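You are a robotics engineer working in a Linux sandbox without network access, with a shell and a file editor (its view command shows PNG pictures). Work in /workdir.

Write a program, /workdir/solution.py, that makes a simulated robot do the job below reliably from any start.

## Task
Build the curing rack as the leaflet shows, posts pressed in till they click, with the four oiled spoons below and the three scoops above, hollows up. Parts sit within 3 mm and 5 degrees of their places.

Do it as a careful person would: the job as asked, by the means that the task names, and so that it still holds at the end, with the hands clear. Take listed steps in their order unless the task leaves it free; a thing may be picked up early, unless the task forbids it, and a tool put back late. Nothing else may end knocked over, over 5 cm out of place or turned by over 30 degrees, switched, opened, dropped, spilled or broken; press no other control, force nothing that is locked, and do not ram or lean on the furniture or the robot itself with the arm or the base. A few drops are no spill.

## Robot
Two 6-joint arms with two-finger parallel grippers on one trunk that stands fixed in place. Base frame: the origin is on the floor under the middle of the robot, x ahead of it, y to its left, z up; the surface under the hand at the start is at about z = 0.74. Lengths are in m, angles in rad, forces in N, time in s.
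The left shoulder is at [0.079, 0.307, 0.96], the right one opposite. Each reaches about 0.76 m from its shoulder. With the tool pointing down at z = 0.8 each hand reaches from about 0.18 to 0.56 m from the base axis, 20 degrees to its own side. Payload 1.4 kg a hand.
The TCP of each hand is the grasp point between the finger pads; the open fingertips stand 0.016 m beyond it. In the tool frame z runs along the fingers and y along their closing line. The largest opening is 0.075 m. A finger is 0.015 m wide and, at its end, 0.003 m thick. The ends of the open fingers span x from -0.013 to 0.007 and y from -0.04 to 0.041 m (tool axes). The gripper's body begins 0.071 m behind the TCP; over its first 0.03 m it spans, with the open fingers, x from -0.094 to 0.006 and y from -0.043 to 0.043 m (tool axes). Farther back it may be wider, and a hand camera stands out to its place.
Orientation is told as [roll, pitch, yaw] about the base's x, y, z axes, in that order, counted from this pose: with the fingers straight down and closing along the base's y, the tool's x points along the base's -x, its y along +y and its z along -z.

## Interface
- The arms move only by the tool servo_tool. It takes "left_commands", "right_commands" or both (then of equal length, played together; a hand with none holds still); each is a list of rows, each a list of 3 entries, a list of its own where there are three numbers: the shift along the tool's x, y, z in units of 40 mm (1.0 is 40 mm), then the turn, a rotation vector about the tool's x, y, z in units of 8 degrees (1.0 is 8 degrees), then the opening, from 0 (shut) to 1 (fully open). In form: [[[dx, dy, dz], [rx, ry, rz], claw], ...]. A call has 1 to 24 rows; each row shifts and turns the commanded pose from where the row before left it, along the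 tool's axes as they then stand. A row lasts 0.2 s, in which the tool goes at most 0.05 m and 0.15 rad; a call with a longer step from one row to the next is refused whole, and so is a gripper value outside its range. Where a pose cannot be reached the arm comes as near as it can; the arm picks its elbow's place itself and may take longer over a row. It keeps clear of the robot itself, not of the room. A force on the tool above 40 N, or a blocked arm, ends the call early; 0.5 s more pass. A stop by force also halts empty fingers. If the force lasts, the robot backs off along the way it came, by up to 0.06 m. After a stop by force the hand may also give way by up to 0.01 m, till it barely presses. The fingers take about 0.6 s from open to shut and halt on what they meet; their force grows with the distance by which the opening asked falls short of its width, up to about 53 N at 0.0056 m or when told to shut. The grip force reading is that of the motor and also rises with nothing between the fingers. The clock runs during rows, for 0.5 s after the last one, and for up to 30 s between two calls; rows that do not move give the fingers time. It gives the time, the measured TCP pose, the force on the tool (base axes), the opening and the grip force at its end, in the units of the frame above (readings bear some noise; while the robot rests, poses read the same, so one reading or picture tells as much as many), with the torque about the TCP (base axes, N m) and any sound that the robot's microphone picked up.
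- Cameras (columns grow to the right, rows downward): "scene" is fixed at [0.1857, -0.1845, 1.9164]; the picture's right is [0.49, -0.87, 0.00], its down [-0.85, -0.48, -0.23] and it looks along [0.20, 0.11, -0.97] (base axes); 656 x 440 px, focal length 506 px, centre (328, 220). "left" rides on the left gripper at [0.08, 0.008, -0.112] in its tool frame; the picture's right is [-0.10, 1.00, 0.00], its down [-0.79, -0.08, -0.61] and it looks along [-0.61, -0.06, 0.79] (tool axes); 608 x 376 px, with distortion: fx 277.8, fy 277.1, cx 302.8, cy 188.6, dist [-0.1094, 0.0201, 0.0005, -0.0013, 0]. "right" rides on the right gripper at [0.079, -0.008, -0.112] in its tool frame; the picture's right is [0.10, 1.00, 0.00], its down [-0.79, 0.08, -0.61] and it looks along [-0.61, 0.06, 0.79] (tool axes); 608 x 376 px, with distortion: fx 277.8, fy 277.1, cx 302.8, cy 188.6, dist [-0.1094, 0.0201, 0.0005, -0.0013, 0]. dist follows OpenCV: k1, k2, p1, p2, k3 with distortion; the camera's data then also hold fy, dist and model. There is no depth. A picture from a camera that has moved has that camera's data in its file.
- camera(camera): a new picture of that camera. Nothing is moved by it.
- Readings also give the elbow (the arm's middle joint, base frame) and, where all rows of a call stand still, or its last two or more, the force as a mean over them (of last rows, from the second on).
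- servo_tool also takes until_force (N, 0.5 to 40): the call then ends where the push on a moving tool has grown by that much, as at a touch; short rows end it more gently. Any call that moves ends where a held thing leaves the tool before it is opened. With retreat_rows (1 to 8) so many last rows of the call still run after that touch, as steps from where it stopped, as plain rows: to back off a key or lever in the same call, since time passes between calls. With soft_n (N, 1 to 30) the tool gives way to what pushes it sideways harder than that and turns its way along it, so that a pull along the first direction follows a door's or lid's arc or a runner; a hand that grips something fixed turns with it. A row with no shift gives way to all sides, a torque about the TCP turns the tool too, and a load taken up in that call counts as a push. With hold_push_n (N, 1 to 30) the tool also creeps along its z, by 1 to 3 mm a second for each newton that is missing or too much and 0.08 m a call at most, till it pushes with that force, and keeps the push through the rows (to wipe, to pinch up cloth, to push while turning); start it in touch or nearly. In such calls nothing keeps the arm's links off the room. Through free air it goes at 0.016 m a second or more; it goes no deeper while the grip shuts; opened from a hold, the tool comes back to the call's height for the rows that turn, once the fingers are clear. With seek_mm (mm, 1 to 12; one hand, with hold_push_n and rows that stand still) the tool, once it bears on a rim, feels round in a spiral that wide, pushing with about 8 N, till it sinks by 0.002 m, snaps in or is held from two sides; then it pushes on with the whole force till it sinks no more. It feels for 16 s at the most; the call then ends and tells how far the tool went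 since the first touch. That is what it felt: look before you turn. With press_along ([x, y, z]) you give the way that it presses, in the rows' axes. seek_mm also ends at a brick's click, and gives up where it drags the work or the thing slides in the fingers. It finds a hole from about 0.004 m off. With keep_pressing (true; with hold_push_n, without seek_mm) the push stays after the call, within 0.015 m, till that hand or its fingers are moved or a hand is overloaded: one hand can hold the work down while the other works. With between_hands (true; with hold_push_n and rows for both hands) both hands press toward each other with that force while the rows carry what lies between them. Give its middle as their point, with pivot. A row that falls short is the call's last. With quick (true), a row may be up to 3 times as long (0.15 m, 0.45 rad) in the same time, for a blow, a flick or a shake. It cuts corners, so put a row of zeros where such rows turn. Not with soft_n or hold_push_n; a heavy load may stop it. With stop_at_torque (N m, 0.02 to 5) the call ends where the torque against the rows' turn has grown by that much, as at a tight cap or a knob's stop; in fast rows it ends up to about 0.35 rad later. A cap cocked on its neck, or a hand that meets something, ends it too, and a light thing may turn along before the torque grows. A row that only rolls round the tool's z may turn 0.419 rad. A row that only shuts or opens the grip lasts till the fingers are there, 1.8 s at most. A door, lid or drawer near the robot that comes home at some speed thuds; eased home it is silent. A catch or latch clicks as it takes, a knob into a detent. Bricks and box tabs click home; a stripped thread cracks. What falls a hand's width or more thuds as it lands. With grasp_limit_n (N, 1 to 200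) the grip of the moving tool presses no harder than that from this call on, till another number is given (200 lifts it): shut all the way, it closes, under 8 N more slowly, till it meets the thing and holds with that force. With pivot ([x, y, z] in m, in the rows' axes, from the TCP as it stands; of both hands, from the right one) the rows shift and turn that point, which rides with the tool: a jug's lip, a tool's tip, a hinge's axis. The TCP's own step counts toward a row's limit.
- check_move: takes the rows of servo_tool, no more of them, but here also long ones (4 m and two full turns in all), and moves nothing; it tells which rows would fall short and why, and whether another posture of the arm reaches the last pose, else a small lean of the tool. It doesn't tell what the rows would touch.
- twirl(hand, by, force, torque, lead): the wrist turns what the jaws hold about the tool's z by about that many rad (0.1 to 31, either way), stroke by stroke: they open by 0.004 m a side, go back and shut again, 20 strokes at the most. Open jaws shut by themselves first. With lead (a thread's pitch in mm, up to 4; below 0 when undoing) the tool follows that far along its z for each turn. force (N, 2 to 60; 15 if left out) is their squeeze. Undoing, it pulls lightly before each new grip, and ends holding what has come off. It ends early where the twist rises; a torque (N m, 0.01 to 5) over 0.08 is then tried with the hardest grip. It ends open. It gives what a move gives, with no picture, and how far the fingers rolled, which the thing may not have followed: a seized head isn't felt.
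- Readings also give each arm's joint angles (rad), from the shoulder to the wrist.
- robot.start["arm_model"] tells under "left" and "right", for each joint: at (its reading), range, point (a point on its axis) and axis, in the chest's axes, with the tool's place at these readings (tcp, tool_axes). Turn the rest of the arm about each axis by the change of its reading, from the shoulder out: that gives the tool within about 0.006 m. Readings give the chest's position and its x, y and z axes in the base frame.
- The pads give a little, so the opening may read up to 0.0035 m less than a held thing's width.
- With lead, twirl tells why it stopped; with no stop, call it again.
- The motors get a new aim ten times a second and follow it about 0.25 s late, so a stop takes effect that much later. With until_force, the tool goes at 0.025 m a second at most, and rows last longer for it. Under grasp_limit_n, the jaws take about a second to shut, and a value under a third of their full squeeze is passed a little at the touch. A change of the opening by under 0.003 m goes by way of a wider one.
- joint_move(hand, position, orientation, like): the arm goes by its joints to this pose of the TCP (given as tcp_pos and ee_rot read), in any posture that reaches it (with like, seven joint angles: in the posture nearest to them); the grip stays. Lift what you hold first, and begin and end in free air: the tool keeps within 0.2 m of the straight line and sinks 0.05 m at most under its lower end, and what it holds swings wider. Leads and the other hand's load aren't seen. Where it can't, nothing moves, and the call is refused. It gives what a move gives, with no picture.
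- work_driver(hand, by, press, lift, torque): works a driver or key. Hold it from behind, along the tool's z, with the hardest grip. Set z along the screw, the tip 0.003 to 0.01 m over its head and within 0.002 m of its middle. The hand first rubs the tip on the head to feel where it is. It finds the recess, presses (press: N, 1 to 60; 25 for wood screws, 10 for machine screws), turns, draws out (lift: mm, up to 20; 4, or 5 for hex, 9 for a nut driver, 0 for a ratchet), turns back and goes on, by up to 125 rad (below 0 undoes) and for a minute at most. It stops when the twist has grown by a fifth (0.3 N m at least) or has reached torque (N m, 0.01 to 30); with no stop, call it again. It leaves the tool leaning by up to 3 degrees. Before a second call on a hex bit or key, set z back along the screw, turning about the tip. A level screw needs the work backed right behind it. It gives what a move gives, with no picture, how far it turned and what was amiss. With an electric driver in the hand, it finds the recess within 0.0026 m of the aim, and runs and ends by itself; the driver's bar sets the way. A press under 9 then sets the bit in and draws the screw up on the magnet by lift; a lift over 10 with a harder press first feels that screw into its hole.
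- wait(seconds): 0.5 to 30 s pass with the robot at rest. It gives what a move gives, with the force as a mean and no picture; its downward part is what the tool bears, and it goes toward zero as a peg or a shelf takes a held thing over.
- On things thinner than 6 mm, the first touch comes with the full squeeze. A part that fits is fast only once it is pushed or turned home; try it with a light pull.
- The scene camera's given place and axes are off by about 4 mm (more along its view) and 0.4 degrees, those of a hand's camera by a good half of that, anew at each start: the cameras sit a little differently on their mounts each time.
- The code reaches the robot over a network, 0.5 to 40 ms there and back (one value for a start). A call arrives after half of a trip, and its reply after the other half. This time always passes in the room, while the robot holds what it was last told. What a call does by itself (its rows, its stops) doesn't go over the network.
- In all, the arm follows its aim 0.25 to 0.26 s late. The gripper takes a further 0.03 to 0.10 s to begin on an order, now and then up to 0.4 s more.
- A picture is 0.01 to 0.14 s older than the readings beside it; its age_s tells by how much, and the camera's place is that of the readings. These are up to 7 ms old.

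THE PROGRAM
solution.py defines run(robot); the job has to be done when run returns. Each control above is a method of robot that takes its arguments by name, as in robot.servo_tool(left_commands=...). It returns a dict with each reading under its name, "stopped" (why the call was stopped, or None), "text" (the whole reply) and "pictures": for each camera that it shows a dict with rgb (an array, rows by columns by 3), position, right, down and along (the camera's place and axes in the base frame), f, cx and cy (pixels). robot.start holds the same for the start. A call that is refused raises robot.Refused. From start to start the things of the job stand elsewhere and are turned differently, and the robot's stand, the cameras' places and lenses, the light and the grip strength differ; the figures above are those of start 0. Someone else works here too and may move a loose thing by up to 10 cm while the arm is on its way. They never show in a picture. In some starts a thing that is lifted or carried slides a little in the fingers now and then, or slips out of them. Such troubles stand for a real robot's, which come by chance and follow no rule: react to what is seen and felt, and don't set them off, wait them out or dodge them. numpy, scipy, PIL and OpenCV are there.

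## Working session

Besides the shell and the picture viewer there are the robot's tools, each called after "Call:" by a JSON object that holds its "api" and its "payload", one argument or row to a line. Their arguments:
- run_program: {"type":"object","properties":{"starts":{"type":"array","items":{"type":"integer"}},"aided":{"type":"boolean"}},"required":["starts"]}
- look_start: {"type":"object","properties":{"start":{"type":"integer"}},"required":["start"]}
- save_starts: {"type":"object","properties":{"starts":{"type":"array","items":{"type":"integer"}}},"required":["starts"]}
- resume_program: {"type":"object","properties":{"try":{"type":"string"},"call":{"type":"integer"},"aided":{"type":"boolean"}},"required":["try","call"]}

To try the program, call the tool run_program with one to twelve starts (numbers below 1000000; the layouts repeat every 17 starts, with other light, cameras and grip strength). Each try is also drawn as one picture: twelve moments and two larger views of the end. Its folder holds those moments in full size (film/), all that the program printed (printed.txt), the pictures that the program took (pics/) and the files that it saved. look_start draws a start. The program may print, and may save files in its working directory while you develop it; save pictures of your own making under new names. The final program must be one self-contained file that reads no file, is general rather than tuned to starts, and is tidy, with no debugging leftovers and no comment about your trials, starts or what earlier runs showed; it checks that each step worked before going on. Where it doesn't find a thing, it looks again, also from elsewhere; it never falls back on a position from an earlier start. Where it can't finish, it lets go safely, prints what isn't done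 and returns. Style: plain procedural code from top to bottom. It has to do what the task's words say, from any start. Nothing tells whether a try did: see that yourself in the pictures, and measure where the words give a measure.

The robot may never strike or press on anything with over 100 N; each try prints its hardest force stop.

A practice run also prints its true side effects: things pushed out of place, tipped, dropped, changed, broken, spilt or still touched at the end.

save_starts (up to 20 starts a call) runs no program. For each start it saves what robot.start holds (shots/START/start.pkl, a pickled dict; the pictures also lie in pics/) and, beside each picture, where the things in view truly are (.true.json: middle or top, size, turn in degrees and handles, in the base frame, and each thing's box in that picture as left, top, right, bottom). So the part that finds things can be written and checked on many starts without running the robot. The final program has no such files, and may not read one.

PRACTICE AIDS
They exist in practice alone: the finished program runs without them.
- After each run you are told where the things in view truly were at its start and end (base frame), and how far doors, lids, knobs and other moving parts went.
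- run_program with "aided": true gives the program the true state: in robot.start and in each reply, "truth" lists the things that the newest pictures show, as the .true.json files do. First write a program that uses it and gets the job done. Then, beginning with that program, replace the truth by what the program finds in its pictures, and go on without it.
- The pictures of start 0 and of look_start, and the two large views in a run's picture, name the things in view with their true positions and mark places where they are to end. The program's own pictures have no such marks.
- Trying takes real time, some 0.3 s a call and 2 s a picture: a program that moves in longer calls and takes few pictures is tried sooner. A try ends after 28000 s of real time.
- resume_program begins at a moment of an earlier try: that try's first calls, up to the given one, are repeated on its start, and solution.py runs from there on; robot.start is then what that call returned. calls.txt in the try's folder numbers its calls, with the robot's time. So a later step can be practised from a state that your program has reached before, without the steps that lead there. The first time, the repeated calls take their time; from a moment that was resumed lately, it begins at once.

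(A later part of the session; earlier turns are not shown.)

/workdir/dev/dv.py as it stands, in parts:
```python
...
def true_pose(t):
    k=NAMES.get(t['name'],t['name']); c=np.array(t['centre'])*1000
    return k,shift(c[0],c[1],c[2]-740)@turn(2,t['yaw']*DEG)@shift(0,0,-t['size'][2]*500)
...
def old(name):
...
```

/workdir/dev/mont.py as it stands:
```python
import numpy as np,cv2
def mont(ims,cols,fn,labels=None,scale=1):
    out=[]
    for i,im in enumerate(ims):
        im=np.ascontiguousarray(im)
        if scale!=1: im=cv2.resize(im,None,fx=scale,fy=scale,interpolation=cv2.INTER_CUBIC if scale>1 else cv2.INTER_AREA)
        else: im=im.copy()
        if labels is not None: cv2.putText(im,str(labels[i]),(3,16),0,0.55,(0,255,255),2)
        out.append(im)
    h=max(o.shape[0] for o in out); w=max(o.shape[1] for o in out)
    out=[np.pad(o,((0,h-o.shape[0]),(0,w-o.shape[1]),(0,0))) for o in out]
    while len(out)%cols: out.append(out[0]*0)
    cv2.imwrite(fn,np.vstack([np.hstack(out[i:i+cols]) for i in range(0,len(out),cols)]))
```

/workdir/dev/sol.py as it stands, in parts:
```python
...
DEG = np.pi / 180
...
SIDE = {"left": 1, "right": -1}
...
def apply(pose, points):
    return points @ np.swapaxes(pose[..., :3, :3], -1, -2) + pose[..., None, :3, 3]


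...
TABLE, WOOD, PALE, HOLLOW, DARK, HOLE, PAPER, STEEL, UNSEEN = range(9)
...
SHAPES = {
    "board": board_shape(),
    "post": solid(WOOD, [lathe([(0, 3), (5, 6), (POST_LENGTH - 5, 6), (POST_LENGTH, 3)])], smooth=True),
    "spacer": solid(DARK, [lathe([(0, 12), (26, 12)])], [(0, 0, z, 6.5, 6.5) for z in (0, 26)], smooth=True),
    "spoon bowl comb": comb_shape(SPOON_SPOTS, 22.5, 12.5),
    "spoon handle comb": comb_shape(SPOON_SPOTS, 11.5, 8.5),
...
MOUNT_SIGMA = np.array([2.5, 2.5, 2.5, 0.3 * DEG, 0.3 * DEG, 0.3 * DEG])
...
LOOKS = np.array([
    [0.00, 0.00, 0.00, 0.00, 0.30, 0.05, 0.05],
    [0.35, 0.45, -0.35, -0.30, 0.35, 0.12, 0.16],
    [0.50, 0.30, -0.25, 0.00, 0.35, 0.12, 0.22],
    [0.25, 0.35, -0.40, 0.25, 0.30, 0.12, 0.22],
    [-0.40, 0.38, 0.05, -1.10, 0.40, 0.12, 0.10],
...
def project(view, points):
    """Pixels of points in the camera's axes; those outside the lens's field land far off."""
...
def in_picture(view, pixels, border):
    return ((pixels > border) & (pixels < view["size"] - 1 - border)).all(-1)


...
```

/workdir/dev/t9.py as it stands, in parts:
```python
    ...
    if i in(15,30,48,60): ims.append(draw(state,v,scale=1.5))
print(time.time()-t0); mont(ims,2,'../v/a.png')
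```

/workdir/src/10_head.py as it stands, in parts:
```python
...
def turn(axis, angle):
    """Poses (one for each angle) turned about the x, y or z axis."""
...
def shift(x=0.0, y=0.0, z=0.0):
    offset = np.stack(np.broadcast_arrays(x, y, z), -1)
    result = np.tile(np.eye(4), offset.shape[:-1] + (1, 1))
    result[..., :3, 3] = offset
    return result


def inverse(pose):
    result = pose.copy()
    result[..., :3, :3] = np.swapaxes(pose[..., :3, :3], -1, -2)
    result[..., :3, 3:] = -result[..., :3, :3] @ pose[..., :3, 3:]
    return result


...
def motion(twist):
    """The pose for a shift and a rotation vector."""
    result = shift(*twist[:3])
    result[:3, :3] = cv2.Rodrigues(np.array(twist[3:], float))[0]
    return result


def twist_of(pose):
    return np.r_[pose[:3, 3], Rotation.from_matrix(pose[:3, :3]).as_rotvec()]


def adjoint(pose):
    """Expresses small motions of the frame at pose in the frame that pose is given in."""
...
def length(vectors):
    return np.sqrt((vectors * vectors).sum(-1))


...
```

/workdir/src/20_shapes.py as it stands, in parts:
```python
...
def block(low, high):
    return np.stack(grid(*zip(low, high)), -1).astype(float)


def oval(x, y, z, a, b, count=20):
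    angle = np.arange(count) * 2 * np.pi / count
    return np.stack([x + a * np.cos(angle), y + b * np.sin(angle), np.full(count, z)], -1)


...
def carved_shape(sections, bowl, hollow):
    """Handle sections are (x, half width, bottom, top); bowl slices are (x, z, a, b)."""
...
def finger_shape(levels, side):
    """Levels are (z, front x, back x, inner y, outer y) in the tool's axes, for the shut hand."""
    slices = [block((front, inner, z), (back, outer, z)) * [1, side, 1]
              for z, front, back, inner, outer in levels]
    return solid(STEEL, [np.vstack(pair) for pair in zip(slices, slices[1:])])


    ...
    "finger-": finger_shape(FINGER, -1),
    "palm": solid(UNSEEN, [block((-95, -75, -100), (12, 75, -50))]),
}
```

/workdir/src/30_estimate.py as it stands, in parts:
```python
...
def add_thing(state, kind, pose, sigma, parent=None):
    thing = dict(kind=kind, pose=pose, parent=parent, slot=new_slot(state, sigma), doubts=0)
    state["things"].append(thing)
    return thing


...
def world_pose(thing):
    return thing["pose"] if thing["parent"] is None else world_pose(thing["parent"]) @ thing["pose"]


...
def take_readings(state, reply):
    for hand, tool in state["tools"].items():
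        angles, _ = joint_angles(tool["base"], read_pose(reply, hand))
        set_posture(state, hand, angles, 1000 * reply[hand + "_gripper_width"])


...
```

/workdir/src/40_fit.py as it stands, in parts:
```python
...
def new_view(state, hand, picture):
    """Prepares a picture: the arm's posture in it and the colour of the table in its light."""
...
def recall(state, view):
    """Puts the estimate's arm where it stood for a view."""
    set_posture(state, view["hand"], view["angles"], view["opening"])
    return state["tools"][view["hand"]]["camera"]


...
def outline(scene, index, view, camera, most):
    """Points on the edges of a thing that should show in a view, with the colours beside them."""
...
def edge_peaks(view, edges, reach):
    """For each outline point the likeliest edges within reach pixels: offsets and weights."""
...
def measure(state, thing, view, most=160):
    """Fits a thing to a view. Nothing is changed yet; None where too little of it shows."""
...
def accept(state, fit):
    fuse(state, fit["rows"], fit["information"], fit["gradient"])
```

View /workdir/v/a.png

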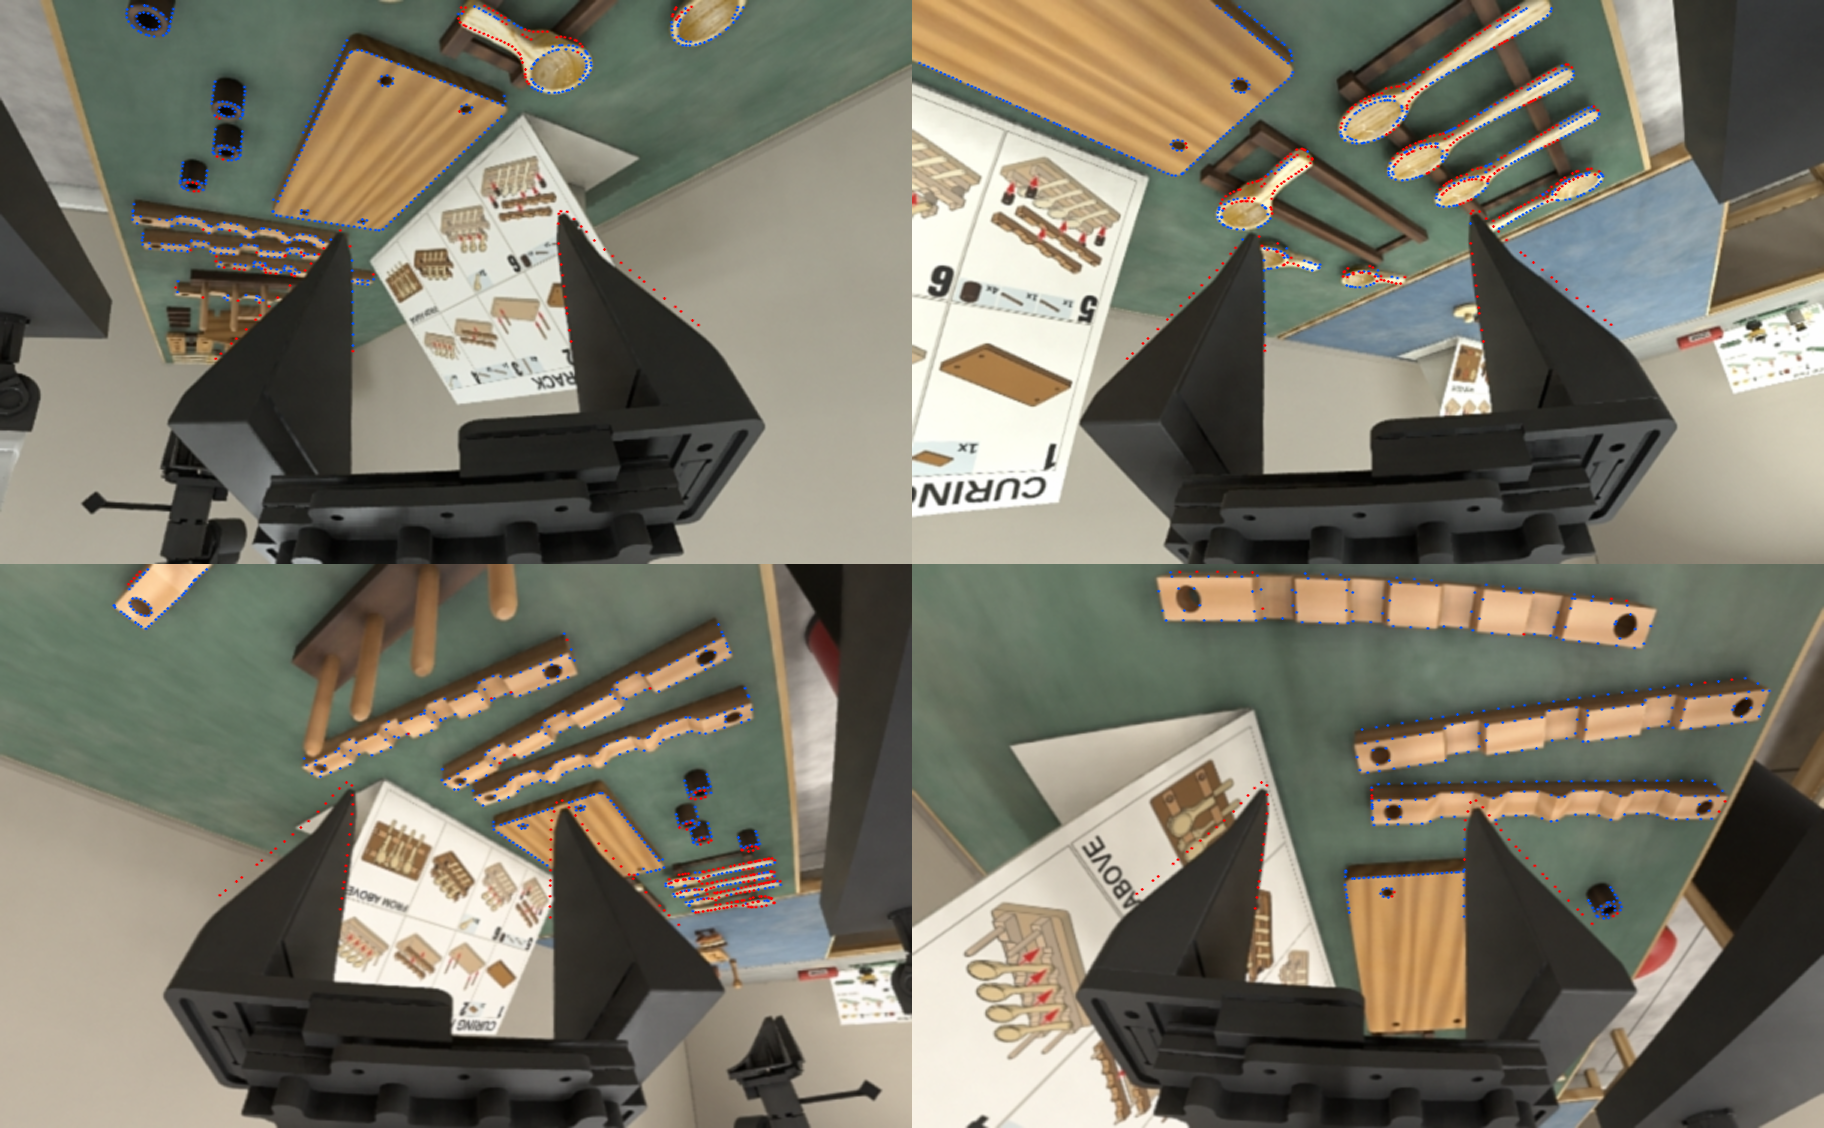

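```bash
cd /workdir/dev; cat > prep.py <<'E'
# camera poses for all old views, from board/combs/spacers only
from dv import *
for name in ['005_start1','005_start18','005_start3','005_start10']:
    L,C,state,T=old(name)
    for t in T:
        k,P=true_pose(t)
        if k!='post': add_thing(state,k,P,np.array([.3,.3,.1,.05*DEG,.05*DEG,.3*DEG]) if k not in('spoon','scoop') else np.zeros(6)+1e-4)['truth']=t
    V=[]
    for l in C: take_readings(state,l['read']); V.append(new_view(state,l['cam'],l['pic']))
    out=[]
    for p in range(2):
      for v,l in zip(V,C):
        cam=recall(state,v); n=0
        for t in sorted(state['things'],key=lambda t:t['kind']!='board'):
            if t['slot'] is None or t['kind'] in('spoon','scoop'): continue
            f=measure(state,t,v)
            if f and f['support']>.5 and f['shown']>60: accept(state,f); n+=f['shown']
        if p: out.append(dict(v,rgb=l['pic']['rgb'],pose=world_pose(cam),n=n,mount=cam['pose'].copy()))
    for h,t in state['tools'].items(): print(name,h,t['errors'][:6]/DEG,t['errors'][12:15],t['errors'][15:]/DEG,twist_of(inverse(t['mount'])@t['camera']['pose'])/np.r_[1,1,1,DEG,DEG,DEG],np.sqrt(np.diag(state['covariance'])[t['camera']['slot']])[:3])
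    claw=[]
    for l in L:
        if l['tag']=='claw': take_readings(state,l['read']); v=new_view(state,l['cam'],l['pic']); cam=recall(state,v); claw.append(dict(v,rgb=l['pic']['rgb'],pose=world_pose(cam),mount=cam['pose'].copy()))
    pickle.dump(dict(views=out,claw=claw,things=[(t['kind'],t['pose'],t['truth']) for t in state['things'] if 'truth' in t]),open(f'p_{name}.pkl','wb'))
E
python prep.py
```

```text
005_start1 left [ 0.55 -0.72  0.18 -1.18  2.03  0.29] [-2.99  2.95  0.8 ] [0.16 0.04 0.  ] [ 1.44  1.15  0.72 -0.34 -0.03 -0.06] [0.62 0.25 0.23]
005_start1 right [ 0.18  0.52 -0.33 -1.82  0.45 -1.01] [-7.81  0.77 -1.03] [ 0.05 -1.11  0.  ] [-1.55 -0.72 -5.46 -0.01  0.09  0.04] [0.64 0.23 0.22]
005_start18 left [ 0.5  -0.45  0.1  -1.24  2.26 -0.07] [-4.36  2.48  1.59] [ 0.31 -0.14  0.  ] [-0.91  1.6  -1.38 -0.22 -0.16 -0.11] [0.63 0.3  0.26]
005_start18 right [ 0.17  0.65 -0.47 -1.73  0.61 -0.97] [-8.37  0.75 -0.81] [ 0.13 -1.12  0.  ] [ 1.31  2.4  -5.95  0.01 -0.02 -0.15] [0.63 0.23 0.2 ]
005_start3 left [ 0.68  0.88 -0.13  0.06  2.04 -1.25] [1.75 2.57 0.43] [ 0.24 -1.34  0.  ] [ 2.04  2.01 -2.39 -0.35  0.09 -0.08] [0.64 0.29 0.27]
005_start3 right [ 0.11  0.36  0.13 -0.19  0.45 -0.51] [1.87 0.73 1.39] [-0.01 -0.83  0.  ] [-3.23  0.45 -3.54 -0.    0.07  0.15] [0.63 0.23 0.23]
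005_start10 left [-0.53  0.41 -0.03 -0.58 -1.79 -2.36] [-2.06 -1.75  2.05] [ 0.11 -0.99 -0.  ] [ 0.27 -1.74 -1.88 -0.15  0.09 -0.13] [0.64 0.27 0.27]
005_start10 right [-0.13  0.14 -0.16  1.63 -0.74 -1.05] [ 6.61 -1.69 -1.77] [ 0.1  -0.63 -0.  ] [-0.09  0.15 -1.91 -0.21  0.15  0.06] [0.63 0.22 0.22]
```

```bash
cd /workdir/dev; cat > sfit.py <<'E'
from dv import *
RUNS=['005_start1','005_start18','005_start3','005_start10']
def load(name,key='views'):
    D=pickle.load(open(f'p_{name}.pkl','rb'))
    for v in D[key]: v['rgb']=cv2.GaussianBlur(v['rgb'].astype('f4'),(0,0),.6)
    return D
def verts(s): return np.vstack([s['corners']]+[oval(*h,32) for h in s['holes']])
def interp(s,e):
    V=verts(s); P=e['points']; i=((s['points'][None]-P[:,None])**2).sum(-1).argmin(1); t=s['tangents'][i]
    d=V[None]-P[:,None]; a=(d*t[:,None]).sum(-1); off=length(d-a[...,None]*t[:,None]); a=np.where(off<1e-5,a,np.nan)
    up=np.where(a>0,a,np.inf); dn=np.where(a<0,-a,np.inf); iu,idn=up.argmin(1),dn.argmin(1); u,w=up.min(1),dn.min(1)
    return iu,idn,w/(u+w)
def dverts(make,x):
    V=verts(make(x)); return np.array([(verts(make(x+1e-3*e))-V)/1e-3 for e in np.eye(len(x))]).transpose(1,2,0)
def shape_rows(s,dV,e):
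    iu,idn,w=interp(s,e); D=dV[iu]*w[:,None,None]+dV[idn]*(1-w)[:,None,None]
    return np.einsum('nk,nkp->np',e['rows'][:,:3],D)
def em(J,pl,w,prec,mean,sigmas):
    x=np.zeros(J.shape[1])
    for s in sigmas:
        l=w*np.exp(-.5*((pl-(J@x)[:,None])/s)**2); tot=l.sum(1)+.1; tr=l.sum(1)/tot
        x=np.linalg.solve((J*tr[:,None]).T@J/s**2+prec,J.T@((l*pl).sum(1)/tot)/s**2+prec@mean)
    return x,l.max(1).mean()
E
cat > ffit.py <<'E'
from sfit import *
Z=[16,12,4,-8,-22,-35,-48]
x0=np.array([[-3,7,0,2.5],[-6,8,0,3],[-13,8,0,4],[-23,8,0,6],[-34,8,.5,11],[-45,8,1.5,16],[-75,8,3,22]],float).ravel()
sig=np.tile([1.5,.3,1.,2.],7); sig[[2,6,10]]=.1; sig[1]=.2
def lev(x): return [(z,)+tuple(r) for z,r in zip(Z,x.reshape(-1,4))]
V=[];M=[];given=[];cal=[]
for n in RUNS:
    D=load(n); L,C,st,T=old(n)
    for h in SIDE:
        vs=[v for v in D['views'] if v['hand']==h][::6]+[dict(v,rgb=cv2.GaussianBlur(v['rgb'].astype('f4'),(0,0),.6)) for v in D['claw'] if v['hand']==h]
        V+=[(len(M),v) for v in vs]; M.append(st['tools'][h]['mount'].copy()); given.append(M[-1].copy()); cal.append(vs[-1]['mount'])
    del D,L,C
sol.LOOKS[TABLE,4:]=[.8,.25,.25]
x=x0.copy(); n=len(x)
for it,reach in enumerate([8,6,4,3,3,3]):
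    J=[];PL=[];W=[]
    for k,s in(('finger+',1),('finger-',-1)): SHAPES[k]=finger_shape(lev(x),s)
    dV={k:dverts(lambda x:finger_shape(lev(x),s),x) for k,s in(('finger+',1),('finger-',-1))}
    ims=[]
    for c,v in V:
        up=shift(0,0,500)@turn(1,np.pi)
        sc=[(dict(kind='finger+'),up@shift(0,v['opening']/2,0)),(dict(kind='finger-'),up@shift(0,-v['opening']/2,0)),(dict(kind='palm'),up)]
        im=cv2.resize(v['rgb'].astype('u1')[130:300,150:460,::-1],None,fx=3,fy=3,interpolation=cv2.INTER_CUBIC) if it==5 else None
        for i in(0,1):
            e=outline(sc,i,v,up@M[c],200)
            if e is None: continue
            pl,w=edge_peaks(v,e,reach); j=np.zeros((len(pl),n+48)); k=sc[i][0]['kind']
            j[:,:n]=shape_rows(SHAPES[k],dV[k],e); j[:,n+6*c:n+6*c+6]=-e['rows']@adjoint(inverse(sc[i][1])@up@M[c])
            J.append(j);PL.append(pl);W.append(w)
            if it==5:
                for p,k in zip(e['pixels'],(w*np.exp(-.5*(pl/.8)**2)).max(1)): cv2.circle(im,tuple(int(x) for x in np.round(((p-[150,130]+.5)*3-.5)*8)),8,(255,80,0) if k>.4 else (0,0,255),-1,cv2.LINE_AA,3)
        ims.append(im)
    prec=np.diag(1/np.r_[sig,np.tile(MOUNT_SIGMA,8)]**2)*30
    d,s=em(np.vstack(J),np.vstack(PL),np.vstack(W),prec,np.r_[x0-x,np.ravel([twist_of(inverse(m)@g) for m,g in zip(M,cal)])],np.geomspace(reach/2,.7,8))
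    x+=d[:n]; M=[m@motion(d[n+6*c:n+6*c+6]) for c,m in enumerate(M)]; print(s)
print(np.array(lev(x)))
for m,g,c in zip(M,given,cal): print('finger',m[:3,3]-g[:3,3],twist_of(inverse(g)@m)[3:]/DEG,'kin',c[:3,3]-g[:3,3],twist_of(inverse(g)@c)[3:]/DEG)
mont([ims[i] for i in(1,11,16,27)],2,'../v/a.png')
E
python ffit.py
```

```text
0.6766038454406604
0.7010625391180685
0.7043710304302455
0.7112414563036387
0.7099551445112018
0.7117413185522201
[[ 16.    -3.11   7.     0.06   2.72]
 [ 12.    -6.3    7.98  -0.01   2.96]
 [  4.   -13.71   8.01  -0.01   4.54]
 [ -8.   -24.03   7.92   0.46   6.36]
 [-22.   -34.25   8.05   1.07  11.23]
 [-35.   -45.     8.02   1.67  16.91]
 [-48.   -75.     7.99   3.    22.33]]
finger [-0.14  1.65 -0.09] [-0.31 -0.01 -0.07] kin [-1.48  1.3  -0.14] [-0.34 -0.03 -0.06]
finger [ 5.1  -1.77 -2.56] [ 0.06  0.05 -0.05] kin [ 3.74 -1.94 -3.87] [-0.01  0.09  0.04]
finger [ 1.6  -2.52 -1.29] [-0.2  -0.22 -0.23] kin [-0.33 -0.95 -2.06] [-0.22 -0.16 -0.11]
finger [ 3.19  0.65 -5.04] [ 0.1  -0.08 -0.25] kin [ 1.87  1.13 -6.17] [ 0.01 -0.02 -0.15]
finger [-0.1   1.99 -2.03] [-0.3   0.15  0.09] kin [-0.33  2.02 -3.12] [-0.35  0.09 -0.08]
finger [ 2.39 -3.4  -2.47] [0.01 0.09 0.17] kin [ 1.49 -3.39 -3.07] [-0.    0.07  0.15]
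finger [ 3.06 -1.23  0.31] [-0.09  0.06  0.07] kin [ 2.49  0.52 -0.42] [-0.15  0.09 -0.13]
finger [ 2.14 -0.28 -0.94] [-0.16  0.11 -0.04] kin [ 1.04 -0.19 -1.61] [-0.21  0.15  0.06]
```

View /workdir/v/a.png

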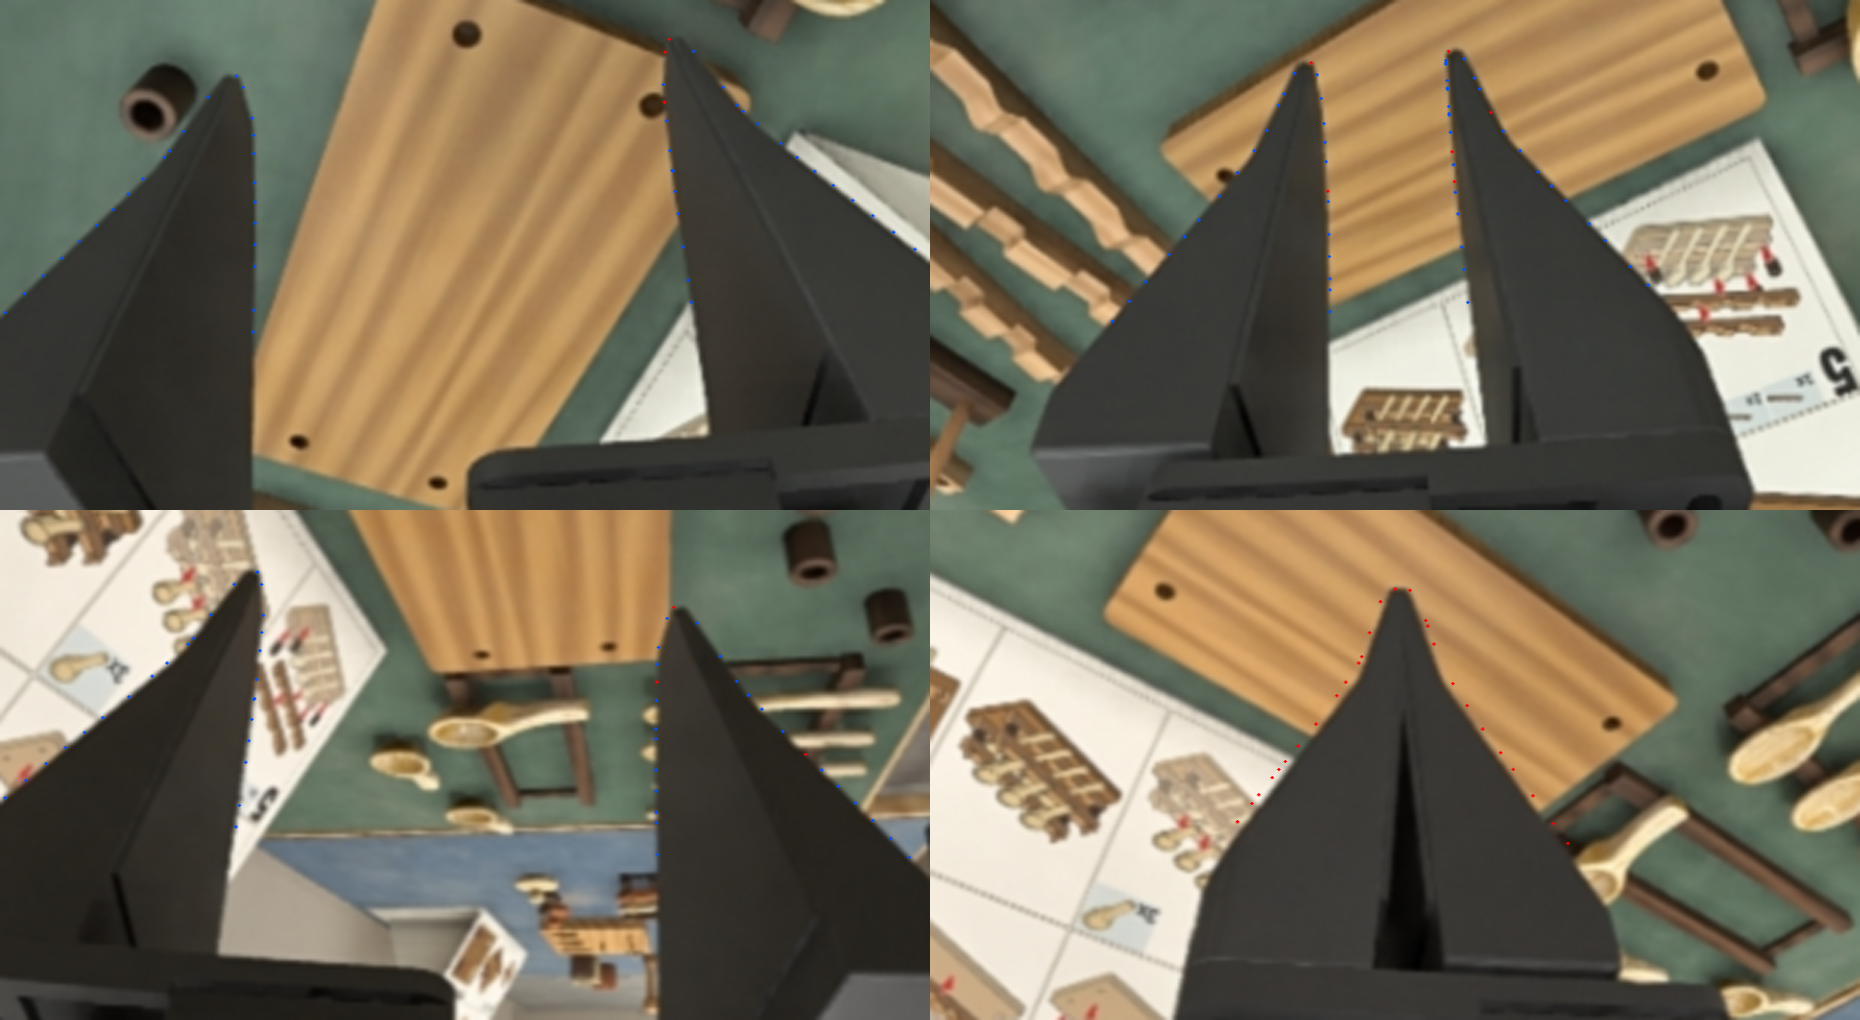

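```bash
cd /workdir; python - <<'E'
import re
s=open('src/20_shapes.py').read()
s=re.sub(r'FINGER = \[.*?\]\n','''FINGER = [(15.4, -4.2, 5.9, 0.1, 2.4), (11.3, -7.4, 6.9, 0, 3), (3.3, -14.8, 6.9, 0, 4.5),
          (-8.7, -25.1, 6.9, 0.45, 6.4), (-22.7, -35.3, 6.9, 1.1, 11.2), (-35.7, -46.1, 6.9, 1.7, 16.9),
          (-48.7, -76, 6.9, 3, 22.3), (-60, -92, 6.9, 3.5, 27)]
''',s,1)
s=s.replace("block((-95, -75, -100), (12, 75, -50))","block((-95, -70, -100), (9, 70, -57))")
open('src/20_shapes.py','w').write(s)
E
cat src/[0-9]*.py > dev/sol.py; cd dev; cat > spfit.py <<'E'
from sfit import *
kind=sys.argv[1]; S0=getattr(sol,kind.upper())
if kind=='spoon': S0=([(-86,4,3,8),(-84,7,1,9),(-78,8.5,0,10),(-50,8,0,10),(-15,5.5,0,10),(15,4.5,0,10),(26,6,0,11),(36,13,0,12)],[(57,0,17,10),(57,4,23,16),(57,8,27,19),(57,12,29,20)],(57,25,16.5))
else: S0=([(-57,5,3,12),(-55,8,1,13),(-50,9,0,14),(-35,8.5,0,14),(-22,7.5,0,14),(-10,6.5,0,15),(0,8.5,0,18),(10,16,0,20)],[(30,0,14,13),(30,6,21,19),(30,13,25,23),(30,20,27,24.5)],(30.5,22.5,21))
ns,nb=len(S0[0]),len(S0[1])
x0=np.r_[np.ravel(S0[0]),np.ravel(S0[1]),S0[2]].astype(float)
sig=np.r_[np.tile([.001,2,2.,3],ns),np.tile([2,.001,3,3],nb),2,2,2]; sig[0]=.3
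def unpack(x): return [tuple(r) for r in x[:4*ns].reshape(-1,4)],[tuple(r) for r in x[4*ns:-3].reshape(-1,4)],tuple(x[-3:])
make=lambda x:carved_shape(*unpack(x))
obs=[];P=[];P0=[];SG=[]
for n in RUNS:
    D=load(n)
    for k,p,t in D['things']:
        if k!=kind or t['tilt']: continue
        for v in D['views']:
            c=apply(inverse(v['pose'])@p,np.zeros((1,3)))
            if v['n']>400 and length(c[0])<370 and in_picture(v,project(v,c),0)[0]:
                tool=v['pose']@inverse(v['mount'])
                obs.append((len(P),v,[(dict(kind=kk),pp) for kk,pp,tt in D['things'] if tt is not t and not tt['tilt']]+[(dict(kind='finger+'),tool@shift(0,37.5,0)),(dict(kind='finger-'),tool@shift(0,-37.5,0)),(dict(kind='palm'),tool)]))
        P.append(p.copy());P0.append(p.copy())
    del D
print(len(obs),len(P)); x=x0.copy(); n=len(x)
for it,reach in enumerate([6,5,4,3,3,3,3]):
    J=[];PL=[];W=[]; SHAPES[kind]=make(x); dV=dverts(make,x); ims=[]
    for c,v,others in obs:
        e=outline([(dict(kind=kind),P[c])]+others,0,v,v['pose'],200)
        if e is None: continue
        pl,w=edge_peaks(v,e,reach); j=np.zeros((len(pl),n+6*len(P)),'f4')
        j[:,:n]=shape_rows(SHAPES[kind],dV,e); j[:,n+6*c:n+6*c+6]=e['rows']
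        J.append(j);PL.append(pl);W.append(w)
        if it==6 and len(pl)>60:
            lo,hi=e['pixels'].min(0),e['pixels'].max(0); s=420/((hi-lo)*[1,1.4]).max(); o=(lo+hi)/2-np.array([225,165])/s
            im=cv2.warpAffine(v['rgb'].astype('u1')[:,:,::-1],np.array([[1/s,0,o[0]],[0,1/s,o[1]]]),(450,330),flags=cv2.INTER_CUBIC|cv2.WARP_INVERSE_MAP)
            for p,k in zip(e['pixels'],(w*np.exp(-.5*(pl/.8)**2)).max(1)): cv2.circle(im,tuple(int(x) for x in np.round((p-o)*s*8)),10,(255,80,0) if k>.4 else (0,0,255),-1,cv2.LINE_AA,3)
            ims.append((s,im))
    prec=np.diag(1/np.r_[sig,np.tile([.5,.5,.2,.3*DEG,.2*DEG,.4*DEG],len(P))]**2)*30
    d,s=em(np.vstack(J),np.vstack(PL),np.vstack(W),prec,np.r_[x0-x,np.ravel([twist_of(inverse(m)@g) for m,g in zip(P,P0)])],np.geomspace(reach/2,.7,8))
    x+=d[:n]; P=[m@motion(d[n+6*c:n+6*c+6]) for c,m in enumerate(P)]; print(s)
print(np.round(x[:4*ns],1).reshape(-1,4).tolist(),np.round(x[4*ns:-3],1).reshape(-1,4).tolist(),np.round(x[-3:],1).tolist())
print(np.array([twist_of(inverse(g)@m)/np.r_[1,1,1,DEG,DEG,DEG] for m,g in zip(P,P0)]))
ims.sort(key=lambda a:a[0]); mont([a[1] for a in ims[:48:4]],4,f'../v/{kind}.png')
E
python spfit.py spoon & python spfit.py scoop > o.txt; wait; cat o.txt
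```

```text
98 13
0.49520785892234775
0.48206724733112055
0.48538002646711054
0.4834048278216289
0.4848609587781869
0.48358154709240025
0.48471392684086645
[[-86.0, 3.3, 3.2, 8.9], [-84.0, 6.8, 1.6, 10.9], [-78.0, 9.1, 0.5, 10.3], [-50.0, 7.9, 0.1, 11.4], [-15.0, 5.9, 0.7, 10.2], [15.0, 4.3, 1.6, 11.9], [26.0, 8.1, -0.9, 14.7], [36.0, 15.1, 0.5, 16.0]] [[57.0, 0.0, 17.0, 10.0], [56.8, 4.0, 22.8, 14.8], [57.0, 8.0, 26.9, 18.7], [56.7, 12.0, 28.8, 20.6]] [56.5, 24.7, 16.4]
[[ 0.   -0.    0.    0.    0.    0.  ]
 [-0.29  0.   -0.03 -0.01  0.01  0.42]
 [ 0.14 -0.05 -0.14 -0.05 -0.04  0.5 ]
 [ 0.06  0.04 -0.   -0.01 -0.   -0.01]
 [-0.3  -0.14  0.04 -0.01 -0.06  0.49]
 [ 0.24 -0.12  0.03 -0.01 -0.05  0.44]
 [-0.2   0.04  0.28 -0.   -0.03  0.62]
 [ 0.1   0.03  0.19 -0.03 -0.04  0.57]
 [-0.26 -0.06 -0.03 -0.02 -0.06  0.68]
 [-0.12  0.76  0.07 -0.04 -0.02  0.21]
 [ 0.11  0.56  0.07 -0.04 -0.01  0.14]
 [ 0.22  0.35  0.03 -0.05 -0.01  0.35]
 [ 0.27  0.16 -0.08 -0.06 -0.    0.35]]
52 12
0.5576360984309641
0.5682811903871319
0.5667508492039083
0.5672531477489582
0.5702457313889274
0.5684285536423901
0.5665584828366244
[[-56.8, 5.5, 2.6, 12.3], [-55.0, 7.9, -0.2, 12.5], [-50.0, 10.1, -0.2, 11.6], [-35.0, 9.6, -0.1, 12.6], [-22.0, 8.3, -0.6, 15.1], [-10.0, 7.2, -0.5, 18.3], [-0.0, 9.2, -1.9, 20.9], [10.0, 17.5, -0.6, 20.2]] [[30.0, 0.0, 14.0, 13.0], [29.7, 6.0, 20.7, 16.8], [29.8, 13.0, 24.8, 22.3], [29.8, 20.0, 27.3, 24.7]] [29.8, 22.7, 20.2]
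[[ 0.    0.    0.    0.    0.    0.  ]
 [-0.13 -0.49 -0.05  0.05 -0.   -0.08]
 [-0.21 -0.19 -0.06 -0.04  0.03  0.53]
 [ 0.    0.    0.    0.    0.    0.  ]
 [ 0.08 -0.2  -0.03  0.01 -0.02  0.11]
 [-0.05 -0.27 -0.03 -0.    0.01  0.47]
 [ 0.04  0.01  0.01 -0.02 -0.    0.15]
 [-0.1   0.48 -0.01 -0.06 -0.    0.37]
 [ 0.41  0.23  0.01 -0.05  0.01  0.33]
 [-0.11 -0.09  0.    0.   -0.01  0.11]
 [ 0.24 -0.09  0.02 -0.   -0.01  0.12]
 [ 0.08  0.01  0.01 -0.02 -0.    0.18]]<stdin>:3: DeprecationWarning: 'count' is passed as positional argument
```

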